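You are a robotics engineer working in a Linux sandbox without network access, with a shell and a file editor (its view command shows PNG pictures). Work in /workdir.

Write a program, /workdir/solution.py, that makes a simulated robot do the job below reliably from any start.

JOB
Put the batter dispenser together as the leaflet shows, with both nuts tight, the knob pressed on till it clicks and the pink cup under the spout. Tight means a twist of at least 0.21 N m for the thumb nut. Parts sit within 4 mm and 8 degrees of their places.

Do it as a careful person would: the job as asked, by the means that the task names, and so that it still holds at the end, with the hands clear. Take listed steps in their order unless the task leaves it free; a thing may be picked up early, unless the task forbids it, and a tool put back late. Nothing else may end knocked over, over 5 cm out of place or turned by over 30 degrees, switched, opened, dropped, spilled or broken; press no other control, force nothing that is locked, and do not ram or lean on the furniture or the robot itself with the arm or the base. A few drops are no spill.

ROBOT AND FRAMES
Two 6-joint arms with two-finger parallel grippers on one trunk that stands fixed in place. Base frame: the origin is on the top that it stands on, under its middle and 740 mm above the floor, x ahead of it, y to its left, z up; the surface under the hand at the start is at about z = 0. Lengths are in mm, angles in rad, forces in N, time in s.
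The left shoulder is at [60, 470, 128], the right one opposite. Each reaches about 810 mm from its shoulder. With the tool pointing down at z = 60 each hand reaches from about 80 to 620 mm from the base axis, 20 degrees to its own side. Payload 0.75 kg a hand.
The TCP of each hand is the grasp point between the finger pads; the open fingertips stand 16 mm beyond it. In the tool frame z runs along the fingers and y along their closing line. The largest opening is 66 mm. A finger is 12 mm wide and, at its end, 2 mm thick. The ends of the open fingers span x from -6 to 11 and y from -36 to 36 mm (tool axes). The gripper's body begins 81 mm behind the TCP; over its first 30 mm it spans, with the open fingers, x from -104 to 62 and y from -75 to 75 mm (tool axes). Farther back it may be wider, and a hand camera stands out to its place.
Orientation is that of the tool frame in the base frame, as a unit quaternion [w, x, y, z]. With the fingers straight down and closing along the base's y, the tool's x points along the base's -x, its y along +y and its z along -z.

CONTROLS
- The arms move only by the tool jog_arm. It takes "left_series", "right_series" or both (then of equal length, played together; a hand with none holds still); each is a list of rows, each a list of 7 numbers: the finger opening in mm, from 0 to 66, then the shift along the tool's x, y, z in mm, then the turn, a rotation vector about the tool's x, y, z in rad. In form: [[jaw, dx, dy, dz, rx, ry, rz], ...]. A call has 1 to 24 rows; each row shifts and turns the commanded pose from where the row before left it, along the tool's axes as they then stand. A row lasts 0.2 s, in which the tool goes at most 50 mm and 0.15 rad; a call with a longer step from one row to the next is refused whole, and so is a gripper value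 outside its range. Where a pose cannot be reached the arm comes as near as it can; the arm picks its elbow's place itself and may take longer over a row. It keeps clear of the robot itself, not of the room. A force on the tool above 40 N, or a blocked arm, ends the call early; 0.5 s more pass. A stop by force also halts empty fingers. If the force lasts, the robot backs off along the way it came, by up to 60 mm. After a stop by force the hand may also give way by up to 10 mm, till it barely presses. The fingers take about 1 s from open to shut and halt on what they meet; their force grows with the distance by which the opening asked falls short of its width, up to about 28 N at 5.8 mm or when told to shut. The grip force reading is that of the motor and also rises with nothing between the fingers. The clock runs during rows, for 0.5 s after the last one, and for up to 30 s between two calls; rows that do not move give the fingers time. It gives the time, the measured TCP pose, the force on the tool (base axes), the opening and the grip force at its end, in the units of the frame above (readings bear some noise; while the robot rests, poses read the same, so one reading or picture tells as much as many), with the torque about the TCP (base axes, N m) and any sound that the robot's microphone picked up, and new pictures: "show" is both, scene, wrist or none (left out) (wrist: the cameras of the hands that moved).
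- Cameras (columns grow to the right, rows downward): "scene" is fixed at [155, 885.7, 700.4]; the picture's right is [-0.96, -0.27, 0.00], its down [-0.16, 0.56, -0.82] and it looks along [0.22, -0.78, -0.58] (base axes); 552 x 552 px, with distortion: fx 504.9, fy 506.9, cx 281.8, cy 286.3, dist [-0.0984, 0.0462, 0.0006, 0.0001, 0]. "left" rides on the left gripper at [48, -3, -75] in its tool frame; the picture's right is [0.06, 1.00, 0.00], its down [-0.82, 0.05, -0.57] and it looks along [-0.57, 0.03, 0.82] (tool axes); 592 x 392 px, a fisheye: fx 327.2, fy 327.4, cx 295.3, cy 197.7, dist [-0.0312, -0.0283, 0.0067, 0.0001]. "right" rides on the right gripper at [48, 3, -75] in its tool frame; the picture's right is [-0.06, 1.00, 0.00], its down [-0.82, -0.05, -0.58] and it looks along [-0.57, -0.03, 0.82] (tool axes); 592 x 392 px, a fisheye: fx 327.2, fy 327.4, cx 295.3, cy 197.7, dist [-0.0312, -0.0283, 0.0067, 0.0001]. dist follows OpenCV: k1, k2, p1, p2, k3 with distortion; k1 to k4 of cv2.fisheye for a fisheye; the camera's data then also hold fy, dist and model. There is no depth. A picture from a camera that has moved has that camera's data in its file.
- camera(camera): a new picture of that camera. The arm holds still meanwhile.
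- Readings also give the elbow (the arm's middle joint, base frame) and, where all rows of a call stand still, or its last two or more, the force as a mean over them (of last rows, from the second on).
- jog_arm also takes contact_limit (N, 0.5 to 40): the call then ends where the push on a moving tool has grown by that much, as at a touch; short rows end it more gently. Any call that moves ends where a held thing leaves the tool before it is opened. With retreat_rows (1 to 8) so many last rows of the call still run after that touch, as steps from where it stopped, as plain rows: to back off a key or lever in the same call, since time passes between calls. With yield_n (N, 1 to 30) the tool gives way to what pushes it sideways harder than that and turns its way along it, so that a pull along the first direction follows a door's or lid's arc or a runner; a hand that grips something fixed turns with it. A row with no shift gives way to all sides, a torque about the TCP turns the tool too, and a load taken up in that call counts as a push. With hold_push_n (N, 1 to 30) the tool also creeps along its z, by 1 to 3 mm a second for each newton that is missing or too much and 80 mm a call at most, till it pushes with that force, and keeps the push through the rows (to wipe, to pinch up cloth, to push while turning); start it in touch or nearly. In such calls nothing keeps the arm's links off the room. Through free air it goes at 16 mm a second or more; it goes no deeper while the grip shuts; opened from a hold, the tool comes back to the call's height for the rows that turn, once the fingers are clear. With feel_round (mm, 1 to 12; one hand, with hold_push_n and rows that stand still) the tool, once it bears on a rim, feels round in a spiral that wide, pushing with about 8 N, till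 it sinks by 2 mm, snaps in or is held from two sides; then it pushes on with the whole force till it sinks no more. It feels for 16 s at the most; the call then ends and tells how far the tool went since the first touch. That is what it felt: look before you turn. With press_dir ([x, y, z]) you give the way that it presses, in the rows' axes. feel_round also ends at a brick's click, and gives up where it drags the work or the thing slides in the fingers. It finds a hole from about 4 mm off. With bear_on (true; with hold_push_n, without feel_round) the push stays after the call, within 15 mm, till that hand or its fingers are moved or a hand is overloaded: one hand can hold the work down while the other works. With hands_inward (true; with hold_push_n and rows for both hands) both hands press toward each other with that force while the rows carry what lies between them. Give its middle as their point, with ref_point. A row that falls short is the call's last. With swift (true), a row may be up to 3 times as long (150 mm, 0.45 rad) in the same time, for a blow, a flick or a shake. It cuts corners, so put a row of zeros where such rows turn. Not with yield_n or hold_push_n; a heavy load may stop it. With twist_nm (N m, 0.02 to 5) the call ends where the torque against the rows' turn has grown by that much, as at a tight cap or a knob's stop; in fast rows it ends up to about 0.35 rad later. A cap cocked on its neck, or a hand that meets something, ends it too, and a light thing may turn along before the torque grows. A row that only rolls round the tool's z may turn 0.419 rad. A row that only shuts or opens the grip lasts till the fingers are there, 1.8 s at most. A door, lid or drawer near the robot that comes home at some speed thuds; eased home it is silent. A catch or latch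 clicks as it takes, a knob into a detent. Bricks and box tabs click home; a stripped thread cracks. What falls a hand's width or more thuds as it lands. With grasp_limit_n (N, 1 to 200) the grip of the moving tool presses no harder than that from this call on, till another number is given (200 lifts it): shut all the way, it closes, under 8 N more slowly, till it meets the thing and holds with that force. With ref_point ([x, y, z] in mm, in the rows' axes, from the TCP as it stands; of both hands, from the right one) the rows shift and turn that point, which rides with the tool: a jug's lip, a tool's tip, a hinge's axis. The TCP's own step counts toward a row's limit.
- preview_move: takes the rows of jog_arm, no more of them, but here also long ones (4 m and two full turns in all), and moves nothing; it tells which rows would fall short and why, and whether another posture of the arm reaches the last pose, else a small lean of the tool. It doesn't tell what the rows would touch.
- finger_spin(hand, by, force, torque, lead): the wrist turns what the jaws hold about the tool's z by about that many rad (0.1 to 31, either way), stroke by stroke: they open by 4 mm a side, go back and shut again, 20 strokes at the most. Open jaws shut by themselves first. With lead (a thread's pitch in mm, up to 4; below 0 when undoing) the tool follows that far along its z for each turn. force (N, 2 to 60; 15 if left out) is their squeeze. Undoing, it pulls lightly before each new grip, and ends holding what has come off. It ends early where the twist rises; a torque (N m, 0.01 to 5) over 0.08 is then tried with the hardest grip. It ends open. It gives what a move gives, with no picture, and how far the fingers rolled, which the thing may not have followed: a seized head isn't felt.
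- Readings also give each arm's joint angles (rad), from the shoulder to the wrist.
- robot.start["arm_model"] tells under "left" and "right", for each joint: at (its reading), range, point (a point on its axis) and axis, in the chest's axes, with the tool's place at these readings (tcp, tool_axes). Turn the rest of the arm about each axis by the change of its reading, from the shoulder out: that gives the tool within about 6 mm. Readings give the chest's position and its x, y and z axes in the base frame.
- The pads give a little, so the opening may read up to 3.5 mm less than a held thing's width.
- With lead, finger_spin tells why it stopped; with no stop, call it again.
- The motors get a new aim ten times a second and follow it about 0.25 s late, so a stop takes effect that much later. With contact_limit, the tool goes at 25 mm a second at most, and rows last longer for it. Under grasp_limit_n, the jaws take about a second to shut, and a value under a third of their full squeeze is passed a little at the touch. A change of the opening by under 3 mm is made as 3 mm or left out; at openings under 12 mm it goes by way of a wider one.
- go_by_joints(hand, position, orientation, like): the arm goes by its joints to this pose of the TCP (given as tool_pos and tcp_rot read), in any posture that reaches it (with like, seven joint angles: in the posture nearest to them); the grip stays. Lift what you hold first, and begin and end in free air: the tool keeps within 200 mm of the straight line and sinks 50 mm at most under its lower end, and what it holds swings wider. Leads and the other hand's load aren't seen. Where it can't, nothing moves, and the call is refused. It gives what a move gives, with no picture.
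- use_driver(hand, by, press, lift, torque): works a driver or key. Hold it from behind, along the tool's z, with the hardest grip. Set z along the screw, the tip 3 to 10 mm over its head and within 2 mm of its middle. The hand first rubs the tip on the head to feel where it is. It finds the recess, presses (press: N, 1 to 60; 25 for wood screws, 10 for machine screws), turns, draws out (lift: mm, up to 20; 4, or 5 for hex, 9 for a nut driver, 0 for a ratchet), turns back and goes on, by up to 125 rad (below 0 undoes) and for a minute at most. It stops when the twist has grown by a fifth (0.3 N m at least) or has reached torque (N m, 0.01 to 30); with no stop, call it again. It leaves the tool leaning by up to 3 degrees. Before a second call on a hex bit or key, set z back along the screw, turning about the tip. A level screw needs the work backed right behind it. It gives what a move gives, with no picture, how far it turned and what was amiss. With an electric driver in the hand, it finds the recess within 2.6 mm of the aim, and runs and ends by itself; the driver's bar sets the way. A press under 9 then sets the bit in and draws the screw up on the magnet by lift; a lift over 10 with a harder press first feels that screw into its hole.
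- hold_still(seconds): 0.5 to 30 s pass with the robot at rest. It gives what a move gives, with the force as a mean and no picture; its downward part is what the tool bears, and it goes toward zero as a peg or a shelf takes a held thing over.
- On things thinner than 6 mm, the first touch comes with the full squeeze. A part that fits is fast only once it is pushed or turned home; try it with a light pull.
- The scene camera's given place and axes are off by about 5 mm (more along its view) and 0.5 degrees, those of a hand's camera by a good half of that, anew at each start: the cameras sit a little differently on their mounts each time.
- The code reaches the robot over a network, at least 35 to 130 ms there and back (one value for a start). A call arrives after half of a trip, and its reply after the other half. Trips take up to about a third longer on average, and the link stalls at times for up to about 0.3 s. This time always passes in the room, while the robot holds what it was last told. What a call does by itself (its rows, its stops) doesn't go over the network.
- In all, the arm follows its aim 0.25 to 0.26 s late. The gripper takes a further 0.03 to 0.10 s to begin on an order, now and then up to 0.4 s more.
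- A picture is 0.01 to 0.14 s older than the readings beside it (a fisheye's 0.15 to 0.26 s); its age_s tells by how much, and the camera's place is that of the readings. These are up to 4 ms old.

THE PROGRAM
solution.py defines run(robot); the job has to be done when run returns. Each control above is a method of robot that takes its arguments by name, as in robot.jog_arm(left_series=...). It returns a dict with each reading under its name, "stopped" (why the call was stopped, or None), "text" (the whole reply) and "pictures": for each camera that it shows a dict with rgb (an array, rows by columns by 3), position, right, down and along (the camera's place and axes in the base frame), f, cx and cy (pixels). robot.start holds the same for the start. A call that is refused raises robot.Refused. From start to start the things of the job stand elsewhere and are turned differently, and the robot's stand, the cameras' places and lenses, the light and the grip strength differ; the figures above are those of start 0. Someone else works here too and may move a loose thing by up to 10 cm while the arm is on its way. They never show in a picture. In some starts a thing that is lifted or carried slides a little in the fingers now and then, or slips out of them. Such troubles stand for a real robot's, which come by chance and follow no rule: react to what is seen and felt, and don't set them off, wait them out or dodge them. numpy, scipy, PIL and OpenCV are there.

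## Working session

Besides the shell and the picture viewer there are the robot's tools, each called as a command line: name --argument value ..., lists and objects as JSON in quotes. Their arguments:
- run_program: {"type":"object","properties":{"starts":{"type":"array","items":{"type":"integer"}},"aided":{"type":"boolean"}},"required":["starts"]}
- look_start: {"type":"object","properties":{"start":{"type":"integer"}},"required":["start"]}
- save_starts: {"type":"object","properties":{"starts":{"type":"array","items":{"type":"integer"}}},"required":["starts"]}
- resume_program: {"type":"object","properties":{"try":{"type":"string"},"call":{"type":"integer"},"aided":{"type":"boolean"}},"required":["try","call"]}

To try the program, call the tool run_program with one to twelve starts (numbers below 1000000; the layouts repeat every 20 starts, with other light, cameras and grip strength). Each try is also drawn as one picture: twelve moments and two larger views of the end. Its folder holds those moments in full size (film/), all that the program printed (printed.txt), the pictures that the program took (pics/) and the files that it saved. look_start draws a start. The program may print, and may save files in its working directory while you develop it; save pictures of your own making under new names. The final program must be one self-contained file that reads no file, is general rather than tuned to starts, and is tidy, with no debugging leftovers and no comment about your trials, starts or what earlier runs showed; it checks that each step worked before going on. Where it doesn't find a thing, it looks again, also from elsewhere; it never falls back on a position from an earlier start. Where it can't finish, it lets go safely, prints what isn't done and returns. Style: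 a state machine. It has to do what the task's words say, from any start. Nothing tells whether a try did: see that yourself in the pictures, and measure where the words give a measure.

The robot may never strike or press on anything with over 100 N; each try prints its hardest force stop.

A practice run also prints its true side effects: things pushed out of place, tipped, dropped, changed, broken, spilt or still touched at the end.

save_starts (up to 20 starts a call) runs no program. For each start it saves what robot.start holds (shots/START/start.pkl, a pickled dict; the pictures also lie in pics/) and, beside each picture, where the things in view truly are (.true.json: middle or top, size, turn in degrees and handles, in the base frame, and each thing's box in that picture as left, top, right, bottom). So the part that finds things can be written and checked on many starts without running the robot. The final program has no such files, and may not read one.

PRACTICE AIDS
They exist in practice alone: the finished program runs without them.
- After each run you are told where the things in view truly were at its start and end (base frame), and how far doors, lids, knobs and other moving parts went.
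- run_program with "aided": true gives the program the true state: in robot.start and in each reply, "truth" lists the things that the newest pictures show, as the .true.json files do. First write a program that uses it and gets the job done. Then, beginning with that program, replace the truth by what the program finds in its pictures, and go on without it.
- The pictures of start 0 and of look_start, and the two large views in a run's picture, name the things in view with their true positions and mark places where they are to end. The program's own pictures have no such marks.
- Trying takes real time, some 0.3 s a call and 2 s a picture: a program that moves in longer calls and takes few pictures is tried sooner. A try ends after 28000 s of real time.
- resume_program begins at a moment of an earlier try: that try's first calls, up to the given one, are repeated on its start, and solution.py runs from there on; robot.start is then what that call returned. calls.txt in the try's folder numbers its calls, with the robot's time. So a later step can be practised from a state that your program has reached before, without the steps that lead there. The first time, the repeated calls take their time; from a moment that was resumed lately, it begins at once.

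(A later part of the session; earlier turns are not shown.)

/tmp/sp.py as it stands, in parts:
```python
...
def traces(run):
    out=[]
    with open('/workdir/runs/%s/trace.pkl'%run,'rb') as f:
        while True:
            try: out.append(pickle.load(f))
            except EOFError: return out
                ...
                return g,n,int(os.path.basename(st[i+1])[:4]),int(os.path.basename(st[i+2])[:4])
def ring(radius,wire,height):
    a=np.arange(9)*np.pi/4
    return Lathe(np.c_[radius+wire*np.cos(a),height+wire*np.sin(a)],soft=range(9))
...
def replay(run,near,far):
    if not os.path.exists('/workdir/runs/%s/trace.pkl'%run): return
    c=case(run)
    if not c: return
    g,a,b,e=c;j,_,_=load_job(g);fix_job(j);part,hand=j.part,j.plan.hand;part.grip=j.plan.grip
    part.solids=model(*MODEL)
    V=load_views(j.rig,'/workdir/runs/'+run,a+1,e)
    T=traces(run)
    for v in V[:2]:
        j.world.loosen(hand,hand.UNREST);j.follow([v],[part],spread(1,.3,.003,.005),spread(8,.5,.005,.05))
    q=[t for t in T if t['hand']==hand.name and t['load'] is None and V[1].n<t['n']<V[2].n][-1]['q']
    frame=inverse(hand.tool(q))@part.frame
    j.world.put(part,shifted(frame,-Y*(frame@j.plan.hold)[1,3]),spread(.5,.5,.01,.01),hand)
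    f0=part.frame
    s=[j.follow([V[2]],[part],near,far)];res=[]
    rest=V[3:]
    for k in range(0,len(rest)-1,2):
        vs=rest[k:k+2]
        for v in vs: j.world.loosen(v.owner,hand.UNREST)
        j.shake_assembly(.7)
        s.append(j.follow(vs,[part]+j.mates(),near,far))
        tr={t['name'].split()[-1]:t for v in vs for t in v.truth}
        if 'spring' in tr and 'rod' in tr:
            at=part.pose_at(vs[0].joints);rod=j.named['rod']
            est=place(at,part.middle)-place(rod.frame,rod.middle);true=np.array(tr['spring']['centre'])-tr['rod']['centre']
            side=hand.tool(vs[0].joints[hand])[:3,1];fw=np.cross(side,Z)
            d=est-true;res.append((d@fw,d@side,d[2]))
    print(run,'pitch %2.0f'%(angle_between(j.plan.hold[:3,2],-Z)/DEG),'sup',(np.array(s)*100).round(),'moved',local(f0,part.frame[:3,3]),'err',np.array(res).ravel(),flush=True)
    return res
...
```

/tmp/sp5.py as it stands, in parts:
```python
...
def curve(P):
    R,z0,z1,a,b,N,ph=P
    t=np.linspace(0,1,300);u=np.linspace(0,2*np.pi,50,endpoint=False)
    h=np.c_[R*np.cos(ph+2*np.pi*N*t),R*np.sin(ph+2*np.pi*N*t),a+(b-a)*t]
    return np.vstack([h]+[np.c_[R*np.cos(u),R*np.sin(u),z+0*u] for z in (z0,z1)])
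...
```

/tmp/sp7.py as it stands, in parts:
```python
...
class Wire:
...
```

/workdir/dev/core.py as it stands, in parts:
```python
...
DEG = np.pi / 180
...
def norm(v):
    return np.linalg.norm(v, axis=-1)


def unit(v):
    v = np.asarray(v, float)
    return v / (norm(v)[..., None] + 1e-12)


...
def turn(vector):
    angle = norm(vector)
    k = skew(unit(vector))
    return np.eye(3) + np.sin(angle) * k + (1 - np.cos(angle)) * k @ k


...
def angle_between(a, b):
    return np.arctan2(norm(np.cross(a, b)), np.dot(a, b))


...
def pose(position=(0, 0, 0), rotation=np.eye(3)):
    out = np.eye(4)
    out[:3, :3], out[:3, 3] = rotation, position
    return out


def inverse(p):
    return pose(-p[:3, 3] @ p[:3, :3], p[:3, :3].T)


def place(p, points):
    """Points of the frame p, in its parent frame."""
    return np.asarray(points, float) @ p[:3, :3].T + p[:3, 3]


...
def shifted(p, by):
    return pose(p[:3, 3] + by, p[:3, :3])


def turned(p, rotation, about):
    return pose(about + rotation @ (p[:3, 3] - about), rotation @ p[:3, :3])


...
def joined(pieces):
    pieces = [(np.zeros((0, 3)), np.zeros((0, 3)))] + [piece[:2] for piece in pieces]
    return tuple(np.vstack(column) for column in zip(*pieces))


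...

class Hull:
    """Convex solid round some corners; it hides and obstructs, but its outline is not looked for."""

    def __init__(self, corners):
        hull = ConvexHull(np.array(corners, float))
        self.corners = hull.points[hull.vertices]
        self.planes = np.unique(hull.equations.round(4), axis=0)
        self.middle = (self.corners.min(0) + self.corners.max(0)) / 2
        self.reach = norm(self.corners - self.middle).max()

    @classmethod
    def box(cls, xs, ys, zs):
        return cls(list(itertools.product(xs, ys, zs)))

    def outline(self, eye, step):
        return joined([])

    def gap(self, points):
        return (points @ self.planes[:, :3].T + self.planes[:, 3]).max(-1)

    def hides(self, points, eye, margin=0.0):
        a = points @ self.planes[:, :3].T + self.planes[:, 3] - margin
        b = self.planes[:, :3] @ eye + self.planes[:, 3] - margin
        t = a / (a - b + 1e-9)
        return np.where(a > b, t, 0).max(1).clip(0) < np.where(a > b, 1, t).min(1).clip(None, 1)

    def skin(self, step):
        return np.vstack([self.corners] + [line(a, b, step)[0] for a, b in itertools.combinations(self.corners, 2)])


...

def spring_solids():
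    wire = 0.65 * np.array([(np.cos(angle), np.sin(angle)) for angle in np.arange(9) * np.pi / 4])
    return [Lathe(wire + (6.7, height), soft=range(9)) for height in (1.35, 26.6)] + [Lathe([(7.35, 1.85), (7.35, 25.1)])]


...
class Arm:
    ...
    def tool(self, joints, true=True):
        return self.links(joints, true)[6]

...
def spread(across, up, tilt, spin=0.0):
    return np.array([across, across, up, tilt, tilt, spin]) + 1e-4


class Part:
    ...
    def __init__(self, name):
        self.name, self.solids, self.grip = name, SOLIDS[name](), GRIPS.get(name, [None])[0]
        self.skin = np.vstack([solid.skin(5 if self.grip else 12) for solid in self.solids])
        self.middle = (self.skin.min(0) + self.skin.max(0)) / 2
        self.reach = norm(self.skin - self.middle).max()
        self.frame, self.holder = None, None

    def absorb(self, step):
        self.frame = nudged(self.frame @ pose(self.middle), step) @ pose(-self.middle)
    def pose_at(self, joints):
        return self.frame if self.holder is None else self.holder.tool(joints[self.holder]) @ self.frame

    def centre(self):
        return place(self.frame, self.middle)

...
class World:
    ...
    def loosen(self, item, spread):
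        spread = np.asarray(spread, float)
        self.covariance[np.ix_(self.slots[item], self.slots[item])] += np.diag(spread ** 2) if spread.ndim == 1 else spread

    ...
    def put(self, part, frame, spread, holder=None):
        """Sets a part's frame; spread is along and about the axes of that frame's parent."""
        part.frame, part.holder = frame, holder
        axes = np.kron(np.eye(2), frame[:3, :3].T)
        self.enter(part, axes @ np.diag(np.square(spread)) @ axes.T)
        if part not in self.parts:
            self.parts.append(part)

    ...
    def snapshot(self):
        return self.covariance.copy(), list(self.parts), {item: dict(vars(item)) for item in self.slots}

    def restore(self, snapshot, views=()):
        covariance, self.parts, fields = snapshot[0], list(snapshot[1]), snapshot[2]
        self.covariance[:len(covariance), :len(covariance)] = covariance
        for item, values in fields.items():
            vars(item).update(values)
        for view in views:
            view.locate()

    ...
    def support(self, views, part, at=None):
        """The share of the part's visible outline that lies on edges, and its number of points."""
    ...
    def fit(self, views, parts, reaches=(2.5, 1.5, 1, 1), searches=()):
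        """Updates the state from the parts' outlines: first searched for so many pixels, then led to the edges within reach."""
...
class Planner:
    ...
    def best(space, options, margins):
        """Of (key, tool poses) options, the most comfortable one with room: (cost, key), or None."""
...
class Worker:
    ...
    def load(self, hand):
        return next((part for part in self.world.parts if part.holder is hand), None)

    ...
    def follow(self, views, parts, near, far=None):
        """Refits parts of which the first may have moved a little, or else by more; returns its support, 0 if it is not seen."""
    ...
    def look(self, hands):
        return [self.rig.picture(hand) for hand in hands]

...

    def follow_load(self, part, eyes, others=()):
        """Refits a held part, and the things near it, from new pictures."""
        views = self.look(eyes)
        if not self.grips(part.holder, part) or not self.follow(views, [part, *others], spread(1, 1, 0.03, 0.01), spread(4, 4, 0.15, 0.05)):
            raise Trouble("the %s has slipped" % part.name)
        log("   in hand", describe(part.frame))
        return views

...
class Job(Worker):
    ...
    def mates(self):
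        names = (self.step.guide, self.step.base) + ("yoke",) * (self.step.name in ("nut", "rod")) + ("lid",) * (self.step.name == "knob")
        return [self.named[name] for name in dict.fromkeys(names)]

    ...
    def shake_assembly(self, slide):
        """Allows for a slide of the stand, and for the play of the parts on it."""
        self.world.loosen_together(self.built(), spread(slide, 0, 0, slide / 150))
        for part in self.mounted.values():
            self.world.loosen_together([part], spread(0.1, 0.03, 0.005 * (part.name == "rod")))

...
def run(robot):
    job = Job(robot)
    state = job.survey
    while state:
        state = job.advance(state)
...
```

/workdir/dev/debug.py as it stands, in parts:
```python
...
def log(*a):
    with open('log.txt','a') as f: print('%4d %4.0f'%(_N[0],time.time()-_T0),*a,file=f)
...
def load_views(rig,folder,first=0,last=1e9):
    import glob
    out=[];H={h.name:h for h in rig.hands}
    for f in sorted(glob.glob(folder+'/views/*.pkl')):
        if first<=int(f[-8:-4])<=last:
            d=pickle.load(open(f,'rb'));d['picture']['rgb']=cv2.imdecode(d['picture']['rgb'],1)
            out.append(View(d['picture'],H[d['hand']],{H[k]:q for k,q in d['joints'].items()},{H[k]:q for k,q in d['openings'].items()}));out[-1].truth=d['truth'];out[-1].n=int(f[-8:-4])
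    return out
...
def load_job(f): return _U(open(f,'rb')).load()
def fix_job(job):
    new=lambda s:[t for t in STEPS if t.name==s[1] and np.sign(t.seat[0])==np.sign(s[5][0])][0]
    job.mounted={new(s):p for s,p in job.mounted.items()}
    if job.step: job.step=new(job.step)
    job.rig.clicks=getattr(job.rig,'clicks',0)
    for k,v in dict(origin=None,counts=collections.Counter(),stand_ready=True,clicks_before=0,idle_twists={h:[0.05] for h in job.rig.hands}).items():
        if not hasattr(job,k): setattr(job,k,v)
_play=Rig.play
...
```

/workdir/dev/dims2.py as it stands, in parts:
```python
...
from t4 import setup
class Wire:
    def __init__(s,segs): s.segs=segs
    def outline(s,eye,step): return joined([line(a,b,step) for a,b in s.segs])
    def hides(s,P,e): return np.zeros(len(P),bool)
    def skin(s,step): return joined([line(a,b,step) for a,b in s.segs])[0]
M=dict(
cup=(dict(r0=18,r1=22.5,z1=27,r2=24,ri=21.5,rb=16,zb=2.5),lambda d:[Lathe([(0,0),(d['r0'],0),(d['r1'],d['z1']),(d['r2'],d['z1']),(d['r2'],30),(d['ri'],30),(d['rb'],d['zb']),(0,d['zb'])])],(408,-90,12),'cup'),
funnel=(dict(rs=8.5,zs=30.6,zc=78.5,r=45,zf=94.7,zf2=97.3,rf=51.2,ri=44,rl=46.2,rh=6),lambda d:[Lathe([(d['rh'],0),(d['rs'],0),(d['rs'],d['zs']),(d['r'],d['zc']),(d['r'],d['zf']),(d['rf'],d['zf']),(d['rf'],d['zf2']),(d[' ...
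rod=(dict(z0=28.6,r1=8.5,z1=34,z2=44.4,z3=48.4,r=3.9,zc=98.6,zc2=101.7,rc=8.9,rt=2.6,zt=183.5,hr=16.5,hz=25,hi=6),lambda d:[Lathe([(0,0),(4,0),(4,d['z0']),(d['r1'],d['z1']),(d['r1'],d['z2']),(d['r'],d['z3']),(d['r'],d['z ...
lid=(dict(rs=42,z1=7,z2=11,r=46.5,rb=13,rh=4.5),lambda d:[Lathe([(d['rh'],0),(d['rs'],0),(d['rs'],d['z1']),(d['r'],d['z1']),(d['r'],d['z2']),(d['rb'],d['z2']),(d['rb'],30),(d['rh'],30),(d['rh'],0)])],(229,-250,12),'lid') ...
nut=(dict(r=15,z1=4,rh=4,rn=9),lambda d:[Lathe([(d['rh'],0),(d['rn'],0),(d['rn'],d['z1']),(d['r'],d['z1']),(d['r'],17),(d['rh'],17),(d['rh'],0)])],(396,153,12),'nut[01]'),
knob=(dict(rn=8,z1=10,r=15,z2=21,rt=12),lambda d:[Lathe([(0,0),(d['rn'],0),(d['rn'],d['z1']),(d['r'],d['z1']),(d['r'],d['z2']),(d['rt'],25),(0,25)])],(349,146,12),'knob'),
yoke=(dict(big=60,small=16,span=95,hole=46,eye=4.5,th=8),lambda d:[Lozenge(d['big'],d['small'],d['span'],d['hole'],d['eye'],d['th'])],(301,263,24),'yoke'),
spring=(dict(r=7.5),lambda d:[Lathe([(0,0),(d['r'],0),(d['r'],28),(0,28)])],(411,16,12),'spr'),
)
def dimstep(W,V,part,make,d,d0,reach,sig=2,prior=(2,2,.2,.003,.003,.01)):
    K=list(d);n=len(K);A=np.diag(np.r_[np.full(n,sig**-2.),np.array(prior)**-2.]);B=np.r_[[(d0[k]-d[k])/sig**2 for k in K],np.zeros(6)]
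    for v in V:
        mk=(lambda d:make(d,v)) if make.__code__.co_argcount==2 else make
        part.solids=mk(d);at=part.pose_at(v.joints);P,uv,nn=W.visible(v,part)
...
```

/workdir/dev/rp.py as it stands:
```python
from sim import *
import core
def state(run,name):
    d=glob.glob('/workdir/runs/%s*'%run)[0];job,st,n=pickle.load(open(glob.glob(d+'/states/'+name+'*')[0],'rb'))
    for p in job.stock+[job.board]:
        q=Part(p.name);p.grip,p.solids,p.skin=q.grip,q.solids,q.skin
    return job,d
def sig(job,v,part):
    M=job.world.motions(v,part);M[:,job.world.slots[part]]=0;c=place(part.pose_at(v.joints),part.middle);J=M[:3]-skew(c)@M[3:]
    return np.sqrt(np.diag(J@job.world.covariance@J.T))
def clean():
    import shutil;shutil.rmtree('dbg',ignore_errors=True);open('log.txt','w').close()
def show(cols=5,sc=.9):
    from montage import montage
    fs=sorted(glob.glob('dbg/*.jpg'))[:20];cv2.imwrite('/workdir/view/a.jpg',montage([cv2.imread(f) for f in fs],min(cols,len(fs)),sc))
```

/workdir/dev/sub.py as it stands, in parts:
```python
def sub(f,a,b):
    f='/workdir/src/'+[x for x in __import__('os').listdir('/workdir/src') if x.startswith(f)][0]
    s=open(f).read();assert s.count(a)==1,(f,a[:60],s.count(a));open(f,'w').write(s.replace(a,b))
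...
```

View /workdir/view/a.jpg

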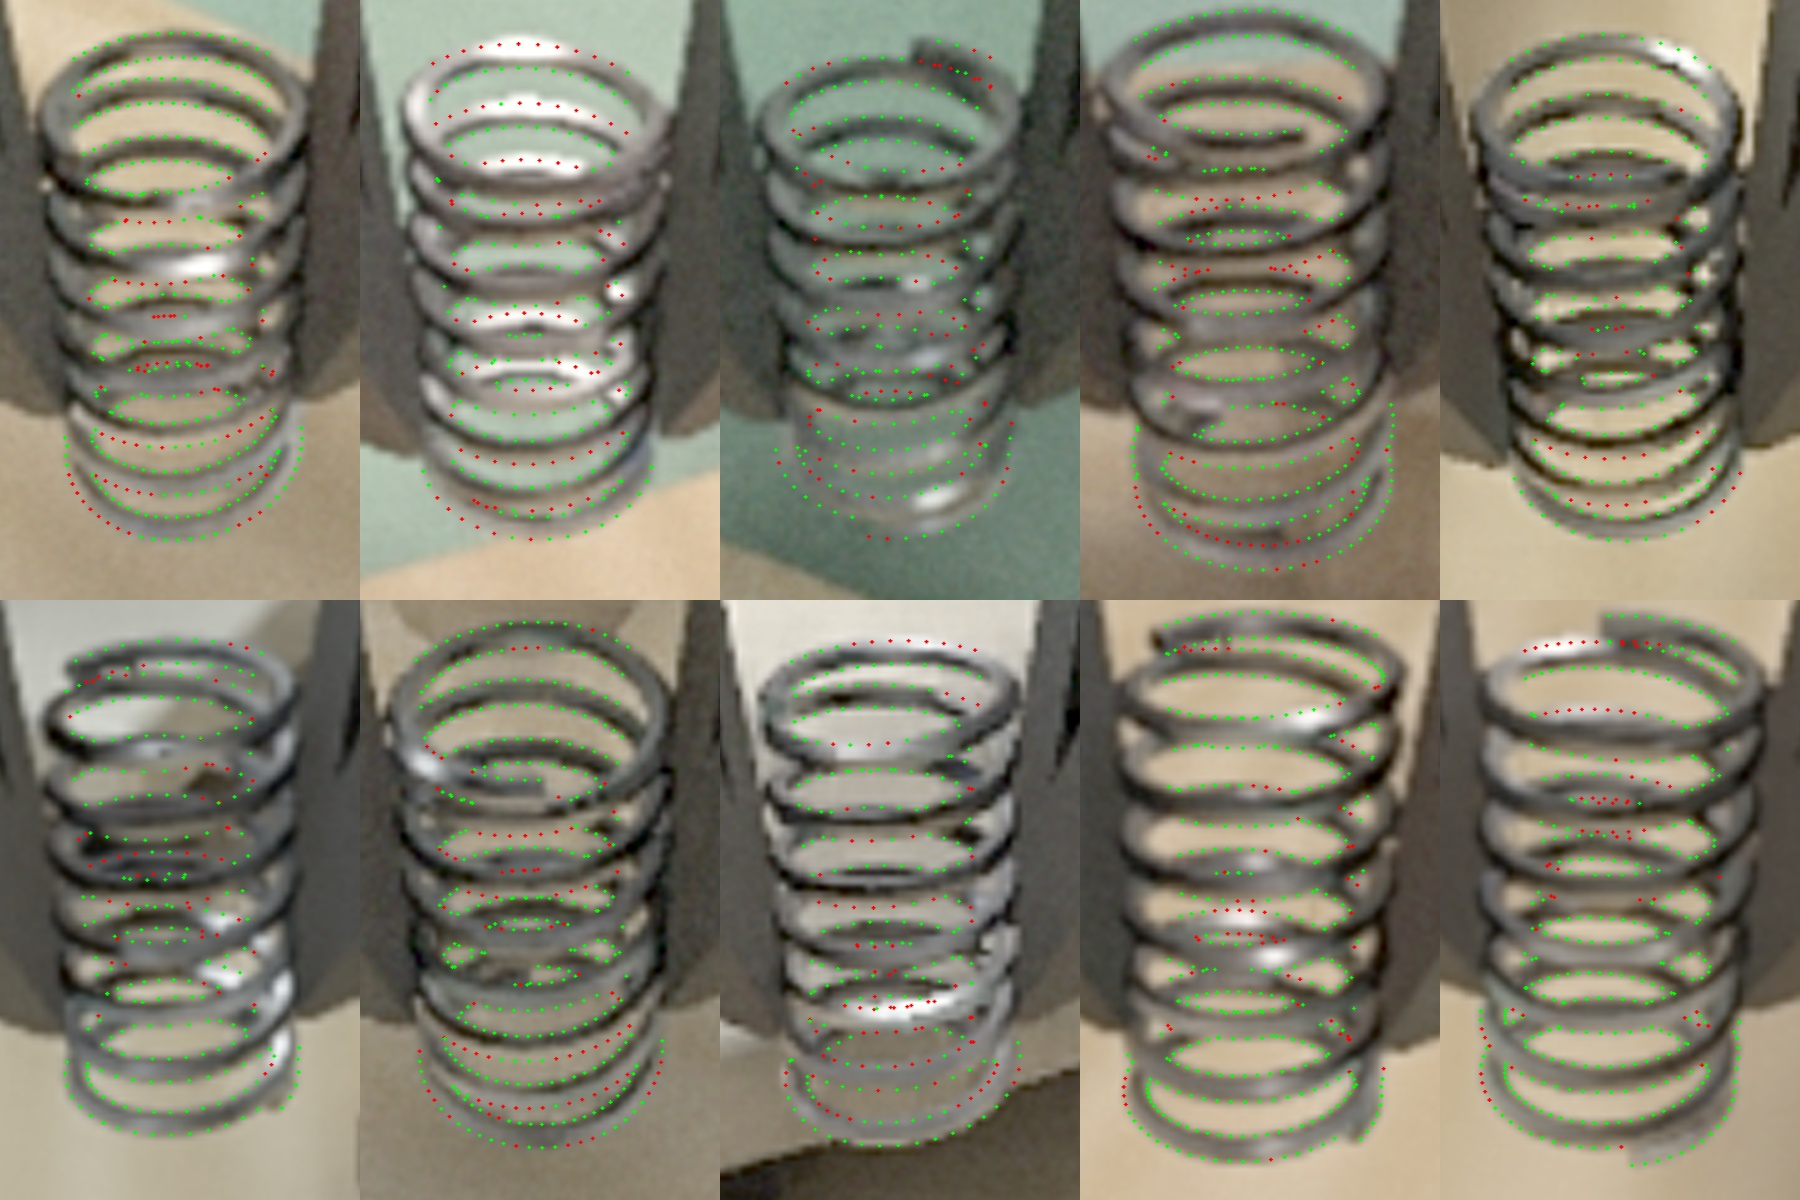

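```bash
cd /workdir; cat dev/sub.py; cat dev/build.sh; grep -n "solids" src/*.py dev/*.py | grep -v "^dev/core" | grep -v "def .*_solids" | cut -c1-170; grep -n '"spring"' src/*.py | cut -c1-200
```

```text
def sub(f,a,b):
    f='/workdir/src/'+[x for x in __import__('os').listdir('/workdir/src') if x.startswith(f)][0]
    s=open(f).read();assert s.count(a)==1,(f,a[:60],s.count(a));open(f,'w').write(s.replace(a,b))
def between(f,a,b,new):
    """replaces from the start of a up to (not including) b"""
    f='/workdir/src/'+[x for x in __import__('os').listdir('/workdir/src') if x.startswith(f)][0]
    s=open(f).read();assert s.count(a)==1,(f,a,s.count(a));i=s.index(a);j=len(s) if b is None else s.index(b,i+1);open(f,'w').write(s[:i]+new+s[j:])
#!/bin/bash
cd /workdir; cat src/*.py dev/debug.py > dev/core.py
python3 dev/final.py
src/30_parts.py:85:SOLIDS = dict(board=board_solids, leaflet=leaflet_solids, stand=stand_solids, cup=cup_solids, yoke=yoke_solids, nut=nut_solids,
src/30_parts.py:86:              funnel=funnel_solids, rod=rod_solids, spring=spring_solids, lid=lid_solids, knob=knob_solids)
src/60_world.py:14:        self.name, self.solids, self.grip = name, SOLIDS[name](), GRIPS.get(name, [None])[0]
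src/60_world.py:15:        self.skin = np.vstack([solid.skin(5 if self.grip else 12) for solid in self.solids])
src/60_world.py:40:            hidden[near] = np.any([solid.hides(points[near], eye) for solid in self.solids], 0)
src/60_world.py:46:        points, tangents = joined([solid.outline(local(at, eye), step) for solid in self.solids])
src/78_finder.py:69:                clouds += [place(part.pose_at(view.joints), solid.skin(8)) for solid in part.solids[flat:]]
src/80_plans.py:131:                           + [place(self.board.frame, solid.skin(8)) for solid in self.board.solids[1:]])
dev/debug.py:61:            q=Part(p.name);p.grip,p.solids,p.skin=q.grip,q.solids,q.skin
dev/dimfit.py:10:    o=[x.outline(e,step) for x in b.solids];return np.vstack([x[0] for x in o])@b.R.T+b.t,np.vstack([x[1] for x in o])@b.R.T
dev/dimopt.py:21:                p.solids=sol
dev/dimopt.py:28:                p.solids=f(a);sv=job.world.snapshot();job.world.loosen(p,spread(1,1,.02,.02));job.world.fit(V,[p],(2.5,1.5,1,1),(6,));job.world.covarianc
dev/dims2.py:22:        part.solids=mk(d);at=part.pose_at(v.joints);P,uv,nn=W.visible(v,part)
dev/dry.py:42:            pts=np.vstack(j.planner.skins([p,j.board])+FIXTURES+[place(j.board.frame,s.skin(8)) for s in j.board.solids[1:]])
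dev/dry.py:49:        q=Part(p.name);p.grip,p.solids,p.skin=q.grip,q.solids,q.skin
dev/rp.py:6:        q=Part(p.name);p.grip,p.solids,p.skin=q.grip,q.solids,q.skin
dev/t4.py:5:    S=Part('stand',stand_solids());W.put(S,pose((281,-22,12),turn(-Z*np.pi/2)),[0.5,0.5,0.2,.001,.001,.005])
dev/test_cup_yoke.py:9:        nm=NAMES[t['name']];p=w.board if nm=='board' else Part(nm,getattr(core,nm+'_solids')(),12 if nm=='leaflet' else 5)
dev/vis.py:110:    def __init__(s,solids,R=np.eye(3),t=(0,0,0),mid=0): s.solids=solids;s.R=np.array(R);s.t=np.array(t,float);s.mid=mid
dev/vis.py:113:        for x in s.solids:h|=x.hides(P,e)
dev/vis.py:117:        o=[x.outline(e,step) for x in s.solids];P=np.vstack([x[0] for x in o])@s.R.T+s.t;T=np.vstack([x[1] for x in o])@s.R.T
src/30_parts.py:23:    "spring": [Grip((0, 0, 18), 14.6, 7, 7, 8, (20, 30, 40, 50, 60, 75, 90), 200), Grip((0, 0, 10), 14.6, 9, 0, 6, (50, 60, 75, 90), 200)],
src/60_world.py:194:                miss, weight = view.match(pixels, normals, search, part.name == "spring")
src/60_world.py:198:            if part.name == "spring" and part.holder is view.owner:
src/78_finder.py:98:                edges += view.agreement(pixels, view.normals(points, tangents)[1], blur * zoom, part.name == "spring").sum(1) * zoom ** 0.5
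src/82_stand.py:8:SMALL = ("cup", "nut", "knob", "spring", "lid")
src/86_skills.py:101:        elif part.name == "spring" and lean(part.frame) > 70 * DEG and part.frame[0, 2] > 0:
src/86_skills.py:117:                if support > SEEN - 0.1 * (parts[0].name == "spring") and count > 12:
src/90_job.py:13:    Step("the spring over the rod", "spring", "rod", (0, 0, ROD_TOP), "rod", (0, 0, COLLAR_TOP), 0.8, 70),
src/90_job.py:21:SEARCH_ORDER = ("stand", "leaflet", "lid", "yoke", "funnel", "cup", "knob", "rod", "nut", "nut", "spring")
src/90_job.py:265:        guided = 0 if step.name == "spring" else step.caught - RELEASE_HEIGHT.get(step.name, 0)
```

```bash
cd /workdir; cp -r src /tmp/src_037; python3 - <<'EOF'
exec(open('/workdir/dev/sub.py').read())
sub('20','''class Hull:
''','''class Wire:
    """Round wire along a curve that is given by closely spaced points."""

    def __init__(self, curve, radius):
        self.curve, self.radius, self.tangents = curve, radius, np.gradient(curve, axis=0)

    def outline(self, eye, step):
        some = slice(None, None, max(int(step / norm(self.tangents[0])), 1))
        points, tangents = self.curve[some], unit(self.tangents[some])
        out = self.radius * unit(np.cross(tangents, eye - points))
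        return joined([(points + out, tangents), (points - out, tangents)])

    def hides(self, points, eye):
        apart, nearest = cKDTree(unit(self.curve - eye)).query(unit(points - eye))
        return apart * norm(self.curve[nearest] - eye) < 0.9 * self.radius


class Hull:
''')
sub('30','''def spring_solids():
''','''def coil_solids(phase):
    """The spring as it is seen from very near."""
    turns = np.linspace(0, 7.5, 1000)
    angles = 2 * np.pi * turns + phase
    return [Wire(np.c_[6.95 * np.cos(angles), 6.95 * np.sin(angles), np.interp(turns, (0.6, 6.9), (0.6, 27.4))], 0.7)]


def spring_solids():
''')
sub('60','''        self.frame, self.holder = None, None

    def absorb''','''        self.frame, self.holder, self.held_solids = None, None, self.solids

    def shape(self):
        return self.solids if self.holder is None else self.held_solids

    def glints(self):
        """A loose spring is known by its texture rather than by its outline."""
        return self.name == "spring" and self.holder is None

    def absorb''')
sub('60','eye) for solid in self.solids], 0)','eye) for solid in self.shape()], 0)')
sub('60','step) for solid in self.solids])\n        points, tangents = place','step) for solid in self.shape()])\n        points, tangents = place')
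sub('60','search, part.name == "spring")','search, part.glints())')
sub('60','''            if part.name == "spring" and part.holder is view.owner:
                weight = 0.1 * weight  # the fingers leave only the end coils to be seen, which misjudge the depth
''','')
sub('78','blur * zoom, part.name == "spring")','blur * zoom, part.glints())')
sub('86','SEEN - 0.1 * (parts[0].name == "spring") and','SEEN - 0.1 * parts[0].glints() and')
sub('86','''    def follow_load(self, part, eyes, others=()):
        """Refits a held part, and the things near it, from new pictures."""
        views = self.look(eyes)
''','''    def find_coils(self, view, part):
        """Tries the wire of a held spring in many ways and keeps the one that fits best."""
        fits = []
        for phase, rise in itertools.product(np.arange(12) * np.pi / 6, (-1.5, 0, 1.5)):
            saved = self.world.snapshot()
            part.held_solids = coil_solids(phase)
            self.world.put(part, part.frame @ pose(rise * Z), spread(2, 2, 0.03, 0.03), part.holder)
            self.world.fit([view], [part], (2, 1.5, 1, 1))
            fits.append((self.world.support([view], part)[0], self.world.snapshot()))
            self.world.restore(saved, [view])
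        log("   coils", np.sort([fit[0] for fit in fits])[::-1][:8] * 100)
        self.world.restore(max(fits, key=lambda fit: fit[0])[1], [view])

    def follow_load(self, part, eyes, others=()):
        """Refits a held part, and the things near it, from new pictures."""
        views = self.look(eyes)
        if part.name == "spring":
            self.find_coils(views[0], part)
''')
EOF
sed -i 's/p.grip,p.solids,p.skin=q.grip,q.solids,q.skin/p.grip,p.solids,p.skin=q.grip,q.solids,q.skin;p.held_solids=getattr(p,"held_solids",q.solids)/' dev/debug.py dev/dry.py dev/rp.py
python3 - <<'EOF'
s=open('/workdir/dev/debug.py').read()
s=s.replace("    job.rig.clicks=getattr(job.rig,'clicks',0)\n","    job.rig.clicks=getattr(job.rig,'clicks',0)\n    for p in job.stock+[job.board]: p.held_solids=getattr(p,'held_solids',p.solids)\n")
open('/workdir/dev/debug.py','w').write(s)
EOF
dev/build.sh
cat > /tmp/sp8.py <<'EOF'
exec(open('/tmp/sp.py').read().split("def ring(")[0])
cases=pickle.load(open('/tmp/spcases.pkl','rb'))
near,far=spread(1,1,.03,.01),spread(4,4,.15,.05)
def replay(run,c,mode,kick):
    g,a,b,e=c;j,_,_=load_job(g);fix_job(j);part,hand=j.part,j.plan.hand;part.grip=j.plan.grip
    part.solids=spring_solids()
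    V=load_views(j.rig,'/workdir/runs/'+run,a+1,e)
    T=traces(run)
    for v in V[:2]:
        j.world.loosen(hand,hand.UNREST);j.follow([v],[part],spread(1,.3,.003,.005),spread(8,.5,.005,.05))
    q=[t for t in T if t['hand']==hand.name and t['load'] is None and V[1].n<t['n']<V[2].n][-1]['q']
    frame=inverse(hand.tool(q))@part.frame
    j.world.put(part,shifted(frame,-Y*(frame@j.plan.hold)[1,3]),spread(.5,.5,.01,.01),hand)
    f0=part.frame
    if kick:
        r=np.random.default_rng(int(run[-2:]));part.frame=turned(shifted(part.frame,r.normal(0,kick,3)*[1,0,1]),turn(Y*r.normal(0,kick*2*DEG)),part.centre())
    j.find_coils(V[2],part)
    s=[j.follow([V[2]],[part],near,far if 'far' in mode else None)];res=[];f1=part.frame
    rest=V[3:]
    for k in range(0,len(rest)-1,2):
        vs=rest[k:k+2]
        for v in vs: j.world.loosen(v.owner,hand.UNREST)
        j.shake_assembly(.7)
        if 'each' in mode: j.find_coils(vs[0],part)
        s.append(j.follow(vs,[part]+j.mates(),near,far if 'far' in mode else None))
        tr={t['name'].split()[-1]:t for v in vs for t in v.truth}
        if 'spring' in tr and 'rod' in tr:
            at=part.pose_at(vs[0].joints);rod=j.named['rod']
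            est=place(at,part.middle)-place(rod.frame,rod.middle);true=np.array(tr['spring']['centre'])-tr['rod']['centre']
            side=hand.tool(vs[0].joints[hand])[:3,1];fw=np.cross(side,Z)
            d=est-true;res.append((d@fw,d@side,d[2]))
    print(run,'pitch %2.0f'%(angle_between(j.plan.hold[:3,2],-Z)/DEG),'sup',(np.array(s)*100).round(),'moved',(f1-f0)[:3,3],(part.frame-f1)[:3,3],'err',np.array(res).ravel(),flush=True)
    return res
R=[r for run,c in cases for r in replay(run,c,sys.argv[1],float(sys.argv[2]))]
print(sys.argv[1:],np.mean(R,0),np.std(R,0),np.sort(np.array(R)[1::2,0]))
EOF
(OMP_NUM_THREADS=1 python3 /tmp/sp8.py far 0 > /tmp/o1.txt &  OMP_NUM_THREADS=1 python3 /tmp/sp8.py each 0 > /tmp/o2.txt; wait); cat /tmp/o1.txt; tail -2 /tmp/o2.txt
```

```text
unused []
undefined set()
2431 lines; longest 151
031_start41 pitch 180 sup [71. 71. 69.] moved [ 0.3 -0.2  0.7] [ 0.1  0.  -0.2] err [ 2.1  0.8 -1.9  1.7  0.1 -1.8]
031_start47 pitch 180 sup [79. 73. 68.] moved [-0.7 -0.1  0.3] [ 0.8 -0.3 -1.1] err [ 1.3  0.4 -1.6  0.5  0.2 -0.6]
031_start49 pitch 180 sup [76. 76. 76.] moved [-0.2 -0.1  0.2] [ 0.1 -0.  -0. ] err [ 1.5 -0.1 -2.   1.  -0.5 -1.9]
032_start67 pitch 20 sup [67. 74. 69.] moved [-0.7 -0.1 -0.3] [ 0.5  0.2 -0.6] err [ 0.2 -0.7 -0.5  0.8 -0.1 -0.4]
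033_start80 pitch 30 sup [68. 75. 76.] moved [-1.4  0.2 -0.1] [ 0.2 -0.1 -0.1] err [ 2.5  0.6 -1.6  1.8  0.5 -1.8]
033_start87 pitch 20 sup [73. 72. 74.] moved [-1.5  0.   0.1] [ 0.1  0.1 -0.1] err [ 2.3  0.4 -1.5  2.4  0.3 -1.5]
033_start90 pitch 40 sup [62. 62. 67.] moved [-0.9 -0.1  2.2] [ 1.   0.1 -1.4] err [ 2.   0.1 -1.8  1.8  0.  -1.1]
034_start104 pitch 20 sup [74. 73. 72.] moved [ 0.2 -0.4 -0.1] [ 0.2  0.  -0.1] err [ 1.6  0.6 -1.4  1.3 -0.3 -1.5]
034_start119 pitch 30 sup [74. 65. 70.] moved [-0.3 -0.  -0.1] [-0.  0.  2.] err [ 1.7  0.8 -1.9  1.7  0.6 -1.5]
036_start121 pitch 20 sup [78. 69. 70.] moved [-0.3 -0.3  0.5] [ 0.1 -0.1  0.1] err [ 1.8 -0.3 -1.5  1.8  0.4 -2.2]
036_start122 pitch 30 sup [77. 78. 79.] moved [-0.2  0.2 -0.2] [-0.1  0.1  0.1] err [ 2.3  0.6 -2.2  2.3  0.4 -1.8]
036_start127 pitch 20 sup [73. 76. 75.] moved [-0.7  0.   0. ] [ 0.3  0.2 -0.2] err [ 2.7  0.2 -1.9  1.9  0.8 -1.7]
036_start128 pitch 20 sup [78. 76. 77.] moved [-1.1 -0.1 -0.5] [-0.2 -0.1  0.3] err [ 0.5  0.5 -0.9  0.3  0.7 -1. ]
036_start129 pitch 20 sup [79. 78. 73.] moved [-1.   0.2  0.5] [ 0.1  0.1 -0.1] err [ 1.3 -0.3 -1.5  1.8 -0.6 -1.5]
036_start132 pitch 20 sup [65. 72. 72.] moved [-1.8  0.1  0.5] [ 0.2 -0.2 -0.3] err [ 0.8 -0.3 -1.2  0.6  0.2 -1.8]
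036_start133 pitch 20 sup [70. 71. 76.] moved [-1.4  0.   0.1] [-0.  -0.   0.3] err [ 2.  -0.  -1.8  1.5 -0.1 -1.6]
036_start139 pitch 30 sup [78. 74. 75.] moved [-1.3 -0.2 -1. ] [-0.   0.3  0.3] err [ 2.2  1.3 -1.6  1.6  1.2 -1.3]
037_start140 pitch 20 sup [82. 80. 79.] moved [-1.2 -0.  -0.2] [ 0.3  0.1 -0.4] err [ 0.9  1.1 -2.   1.   1.  -1.7]
037_start143 pitch 30 sup [80. 76. 73.] moved [-1.1 -0.1 -0.7] [1.9 0.2 0.6] err [ 0.5  0.   0.3  0.2  0.8 -0.7]
037_start144 pitch 20 sup [75. 77. 74.] moved [ 2.  -0.3 -1.7] [ 0.2  0.1 -0.1] err [ 2.   0.5 -2.5  2.8  0.7 -1.8]
037_start145 pitch 30 sup [70. 83. 81.] moved [ 0.6 -0.  -1.4] [-0.2  0.1  0.3] err [ 0.9  0.5 -0.8  0.2 -0.1 -1.4]
037_start146 pitch 30 sup [85. 76. 75.] moved [-0.   0.5 -0.1] [ 0.2 -0.  -0.4] err [ 0.7 -0.2 -0.7  0.7 -0.9 -0.9]
037_start154 pitch 30 sup [83. 77. 76.] moved [ 0.8  0.1 -0.4] [ 0.1 -0.  -0.2] err [ 1.4 -0.9 -1.3  1.6 -1.1 -1.3]
['far', '0'] [ 1.4  0.2 -1.4] [0.7 0.6 0.5] [0.2 0.2 0.3 0.5 0.6 0.7 0.8 1.  1.  1.3 1.5 1.6 1.6 1.7 1.7 1.8 1.8 1.8 1.8 1.9 2.3 2.4 2.8]
037_start154 pitch 30 sup [83. 77. 75.] moved [ 0.8  0.1 -0.4] [ 0.3  0.  -0.2] err [ 1.3 -0.9 -1.1  1.2 -1.1 -1.3]
['each', '0'] [ 1.4  0.2 -1.4] [0.7 0.6 0.5] [0.4 0.4 0.5 0.7 0.8 0.9 1.  1.  1.2 1.2 1.2 1.4 1.5 1.5 1.5 1.6 1.6 1.7 1.8 1.8 2.2 2.2 3.1]
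```

```bash
cd /workdir; python3 - <<'EOF'
s=open('/tmp/sp8.py').read()
s=s.replace("d=est-true;res.append((d@fw,d@side,d[2]))","d=est-true;res.append((d@fw,d@side,d[2],100*j.world.support(vs[:1],part)[0],100*j.world.support(vs[1:],part)[0]))")
s=s.replace("R=[r for run","""SC=float(sys.argv[3])
def coil_solids(phase):
    turns = np.linspace(0, 7.5, 1000)
    angles = 2 * np.pi * turns + phase
    return [Wire(np.c_[SC*6.95 * np.cos(angles), SC*6.95 * np.sin(angles), 14+SC*np.interp(turns, (0.6, 6.9), (-13.4, 13.4))], 0.7)]
core.coil_solids=coil_solids
R=[r for run""")
open('/tmp/sp8.py','w').write(s)
EOF
export OMP_NUM_THREADS=1
(python3 /tmp/sp8.py far 0 0.96 | tail -1 &  python3 /tmp/sp8.py far 0 0.98 | tail -1; wait); (python3 /tmp/sp8.py far 0 1.0 | tail -1 &  python3 /tmp/sp8.py far 0 1.02 | tail -1; wait)
```

```text
['far', '0', '0.98'] [ 0.1  0.2 -0.4 79.  69.3] [ 0.6  0.6  0.4  4.8 12.2] [-1.5 -0.8 -0.5 -0.4 -0.4 -0.3 -0.3 -0.2 -0.2 -0.1 -0.  -0.  -0.   0.   0.1  0.4  0.5  0.5  0.5  0.8  0.8  1.1  1.4]
['far', '0', '0.96'] [-0.7  0.2 -0.  73.1 64.1] [ 0.8  0.6  0.9  6.5 14.3] [-2.3 -1.9 -1.9 -1.7 -1.3 -1.1 -0.8 -0.8 -0.8 -0.8 -0.7 -0.7 -0.5 -0.5 -0.4 -0.3 -0.3 -0.2 -0.2 -0.1  0.   0.3  0.4]
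['far', '0', '1.0'] [ 1.4  0.2 -1.4 79.4 51. ] [ 0.7  0.6  0.5  4.7 11.7] [0.2 0.2 0.3 0.5 0.6 0.7 0.8 1.  1.  1.3 1.5 1.6 1.6 1.7 1.7 1.8 1.8 1.8 1.8 1.9 2.3 2.4 2.8]
['far', '0', '1.02'] [ 2.7  0.2 -2.3 77.7 39. ] [1.  0.6 1.1 6.2 9.9] [-1.4  1.7  2.1  2.2  2.5  2.5  2.5  2.6  2.6  2.7  2.8  2.8  2.8  2.8  3.   3.   3.1  3.2  3.2  3.4  3.5  3.5  3.7]
```

```bash
cd /workdir; python3 - <<'EOF'
exec(open('/workdir/dev/sub.py').read())
s=open('/workdir/src/30_parts.py').read()
if '6.95' in s:
    sub('30','6.95 * np.cos(angles), 6.95 * np.sin(angles), np.interp(turns, (0.6, 6.9), (0.6, 27.4))','6.8 * np.cos(angles), 6.8 * np.sin(angles), np.interp(turns, (0.6, 6.9), (0.88, 27.12))')
EOF
dev/build.sh; grep -n "6.8 \*" src/30_parts.py
export OMP_NUM_THREADS=1
(python3 /tmp/sp8.py far 2 0.979 > /tmp/o1.txt &  python3 /tmp/sp8.py eachfar 2 0.979 > /tmp/o2.txt; wait); tail -1 /tmp/o1.txt; tail -1 /tmp/o2.txt
(python3 /tmp/sp8.py far 4 0.979 > /tmp/o3.txt &  python3 /tmp/sp8.py eachfar 4 0.979 > /tmp/o4.txt; wait); tail -1 /tmp/o3.txt; cut -c1-170 /tmp/o4.txt
```

```text
unused []
undefined set()
2431 lines; longest 151
76:    return [Wire(np.c_[6.8 * np.cos(angles), 6.8 * np.sin(angles), np.interp(turns, (0.6, 6.9), (0.88, 27.12))], 0.7)]
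['far', '2', '0.979'] [ 0.7  0.2 -0.8 67.5 62.8] [ 1.3  0.6  1.2 10.7 13.4] [-1.3 -0.8 -0.5 -0.5 -0.4 -0.3 -0.2 -0.1 -0.1 -0.   0.   0.1  0.4  1.1  1.2  1.2  1.3  1.3  1.4  1.6  3.   4.   4.7]
['eachfar', '2', '0.979'] [ 0.3  0.2 -0.6 74.  67.1] [ 1.1  0.6  0.7  9.3 12.5] [-1.4 -0.8 -0.6 -0.5 -0.4 -0.4 -0.3 -0.2 -0.1 -0.1 -0.1  0.   0.2  0.2  0.3  0.3  0.3  0.5  0.7  0.8  1.7  2.1  3.9]
['far', '4', '0.979'] [ 1.7  0.3 -1.8 63.  52.2] [ 2.8  0.6  2.4 11.3 17.4] [-1.6 -1.  -0.9 -0.4 -0.2 -0.2 -0.1 -0.1  0.3  0.4  0.6  1.5  1.5  1.7  1.9  2.4  2.7  3.   3.5  4.6  6.1  7.   9.9]
031_start41 pitch 180 sup [55. 54. 57.] moved [-3.4 -0.1  1.8] [2.1 0.1 1.6] err [ 6.   0.8 -3.9 66.6 29.   5.5  0.1 -3.9 66.1 25.8]
031_start47 pitch 180 sup [49. 52. 55.] moved [-4.1  0.2 -5.4] [-0.9 -0.6  2.8] err [ 0.9  0.5  1.7 57.8 43.5  0.8  0.2  1.9 58.3 38. ]
031_start49 pitch 180 sup [60. 52. 57.] moved [-1.   0.3  3.2] [-1.1 -0.4 -2.3] err [-0.4  0.2 -3.  55.  42.9 -0.2 -0.2 -2.4 59.9 38.7]
032_start67 pitch 20 sup [55. 48. 47.] moved [-2.  -0.6  1.8] [0.6 0.4 1. ] err [ 1.4 -0.8 -2.5 52.3 39.5  2.1 -0.2 -3.8 52.2 28.4]
033_start80 pitch 30 sup [ 0.  0. 47.] moved [ 2.   0.1 -0.2] [-3.3 -0.  -2.8] err [-3.   1.  -3.5 52.8 45.5 -2.2  0.8  0.7 50.7 65.8]
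033_start87 pitch 20 sup [48. 56. 56.] moved [ 0.3 -0.2 -1. ] [-0.3 -0.3  1. ] err [ 3.   0.2 -1.9 56.4 60.   3.5 -0.2 -2.3 54.7 66.1]
033_start90 pitch 40 sup [52. 75. 77.] moved [ 0.5  0.2 -2.1] [-0.1 -0.2  0.7] err [-0.4  0.3 -0.3 77.5 71.9  0.2  0.1  0.2 81.6 68.1]
034_start104 pitch 20 sup [62. 53. 56.] moved [-1.2  0.   5.8] [-0.   0.   0.2] err [ 6.4  0.5 -6.8 68.8 16.9  6.2 -0.4 -6.8 70.9 22.1]
034_start119 pitch 30 sup [67. 75. 79.] moved [ 0.1 -0.1 -1.7] [0.2 0.2 1.6] err [-0.1  0.9 -0.8 76.7 69.  -0.2  0.7  0.2 78.6 85.5]
036_start121 pitch 20 sup [48. 50. 43.] moved [ 3.3 -0.3 -6.7] [-0.8 -0.7  4.7] err [-0.1 -0.8  2.2 48.2 57.9  1.6 -0.5 -1.1 47.1 53.4]
036_start122 pitch 30 sup [60. 83. 81.] moved [-0.7  0.2 -2.5] [1.7 0.2 0.5] err [ 0.6  0.6 -1.  84.5 83.   0.3  0.4 -0.6 81.2 87.3]
036_start127 pitch 20 sup [50. 51. 48.] moved [-3.   0.3  4.5] [ 0.1 -0.7 -1.2] err [ 3.2  0.2 -4.4 57.1 24.7  2.4  0.5 -4.4 49.9 38. ]
036_start128 pitch 20 sup [65. 77. 76.] moved [-1.3 -0.3  0.3] [ 0.6  0.1 -1.5] err [-0.3  0.5 -0.3 79.1 70.4 -0.3  0.7 -0.6 77.1 78.6]
036_start129 pitch 20 sup [80. 82. 78.] moved [-0.2  0.3 -1. ] [ 0.2  0.1 -0.1] err [-0.3 -0.2 -0.2 85.6 58.6  0.4 -0.5 -0.3 80.1 66. ]
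036_start132 pitch 20 sup [46. 72. 74.] moved [ 1.2  0.2 -2.8] [-1.8 -0.2  1.5] err [-1.1 -0.1 -0.3 75.4 52.  -0.8  0.3 -0.7 76.  69.8]
036_start133 pitch 20 sup [63. 75. 78.] moved [-0.4  0.1 -2.1] [-0.1  0.   0.8] err [ 0.4  0.1 -0.1 77.3 71.1  0.  -0.1 -0.2 80.6 65.7]
036_start139 pitch 30 sup [53. 48. 46.] moved [-5.1 -0.1  2.2] [-0.2  0.2  0.4] err [ 5.4  1.3 -2.4 55.2 27.3  5.   1.3 -2.1 52.6 29. ]
037_start140 pitch 20 sup [54. 59. 59.] moved [-3.8 -0.2  3.3] [ 0.9 -0.3 -0.6] err [ 5.5  0.8 -4.  67.2 24.   5.1  0.8 -4.4 68.3 23.5]
037_start143 pitch 30 sup [59. 56. 59.] moved [-0.9  0.1 -3. ] [0.6 0.1 1. ] err [-2.3 -0.1  2.3 53.3 81.1 -1.9  0.6  1.3 57.5 90. ]
037_start144 pitch 20 sup [59. 62. 61.] moved [ 3.3 -0.3 -0.8] [ 0.3  0.  -2.1] err [ 1.8  0.4 -1.7 63.6 53.6  2.1  0.7 -0.9 63.3 49.2]
037_start145 pitch 30 sup [62. 84. 84.] moved [ 0.9  0.  -2.4] [ 0.4  0.1 -0.3] err [-0.4  0.5  0.3 85.5 80.9 -1.4 -0.1 -0.4 86.  75. ]
037_start146 pitch 30 sup [59. 78. 85.] moved [-0.1  0.8 -0.1] [ 1.2 -0.4 -1.9] err [-0.6 -0.3 -0.4 84.2 76.5 -0.5 -1.  -0.4 86.1 86.1]
037_start154 pitch 30 sup [59. 56. 58.] moved [-0.4  0.7  6.3] [ 0.1 -0.2 -0.8] err [ 9.1 -0.3 -6.5 64.  38.8  9.2 -0.6 -6.5 65.8 41.5]
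['eachfar', '4', '0.979'] [ 1.6  0.2 -1.6 67.1 54.6] [ 2.9  0.5  2.3 12.3 21.2] [-2.2 -1.9 -1.4 -0.8 -0.5 -0.3 -0.2 -0.2  0.   0.2  0.3  0.4  0.8  1.6  2.1  2.1  2.4  3.5
```

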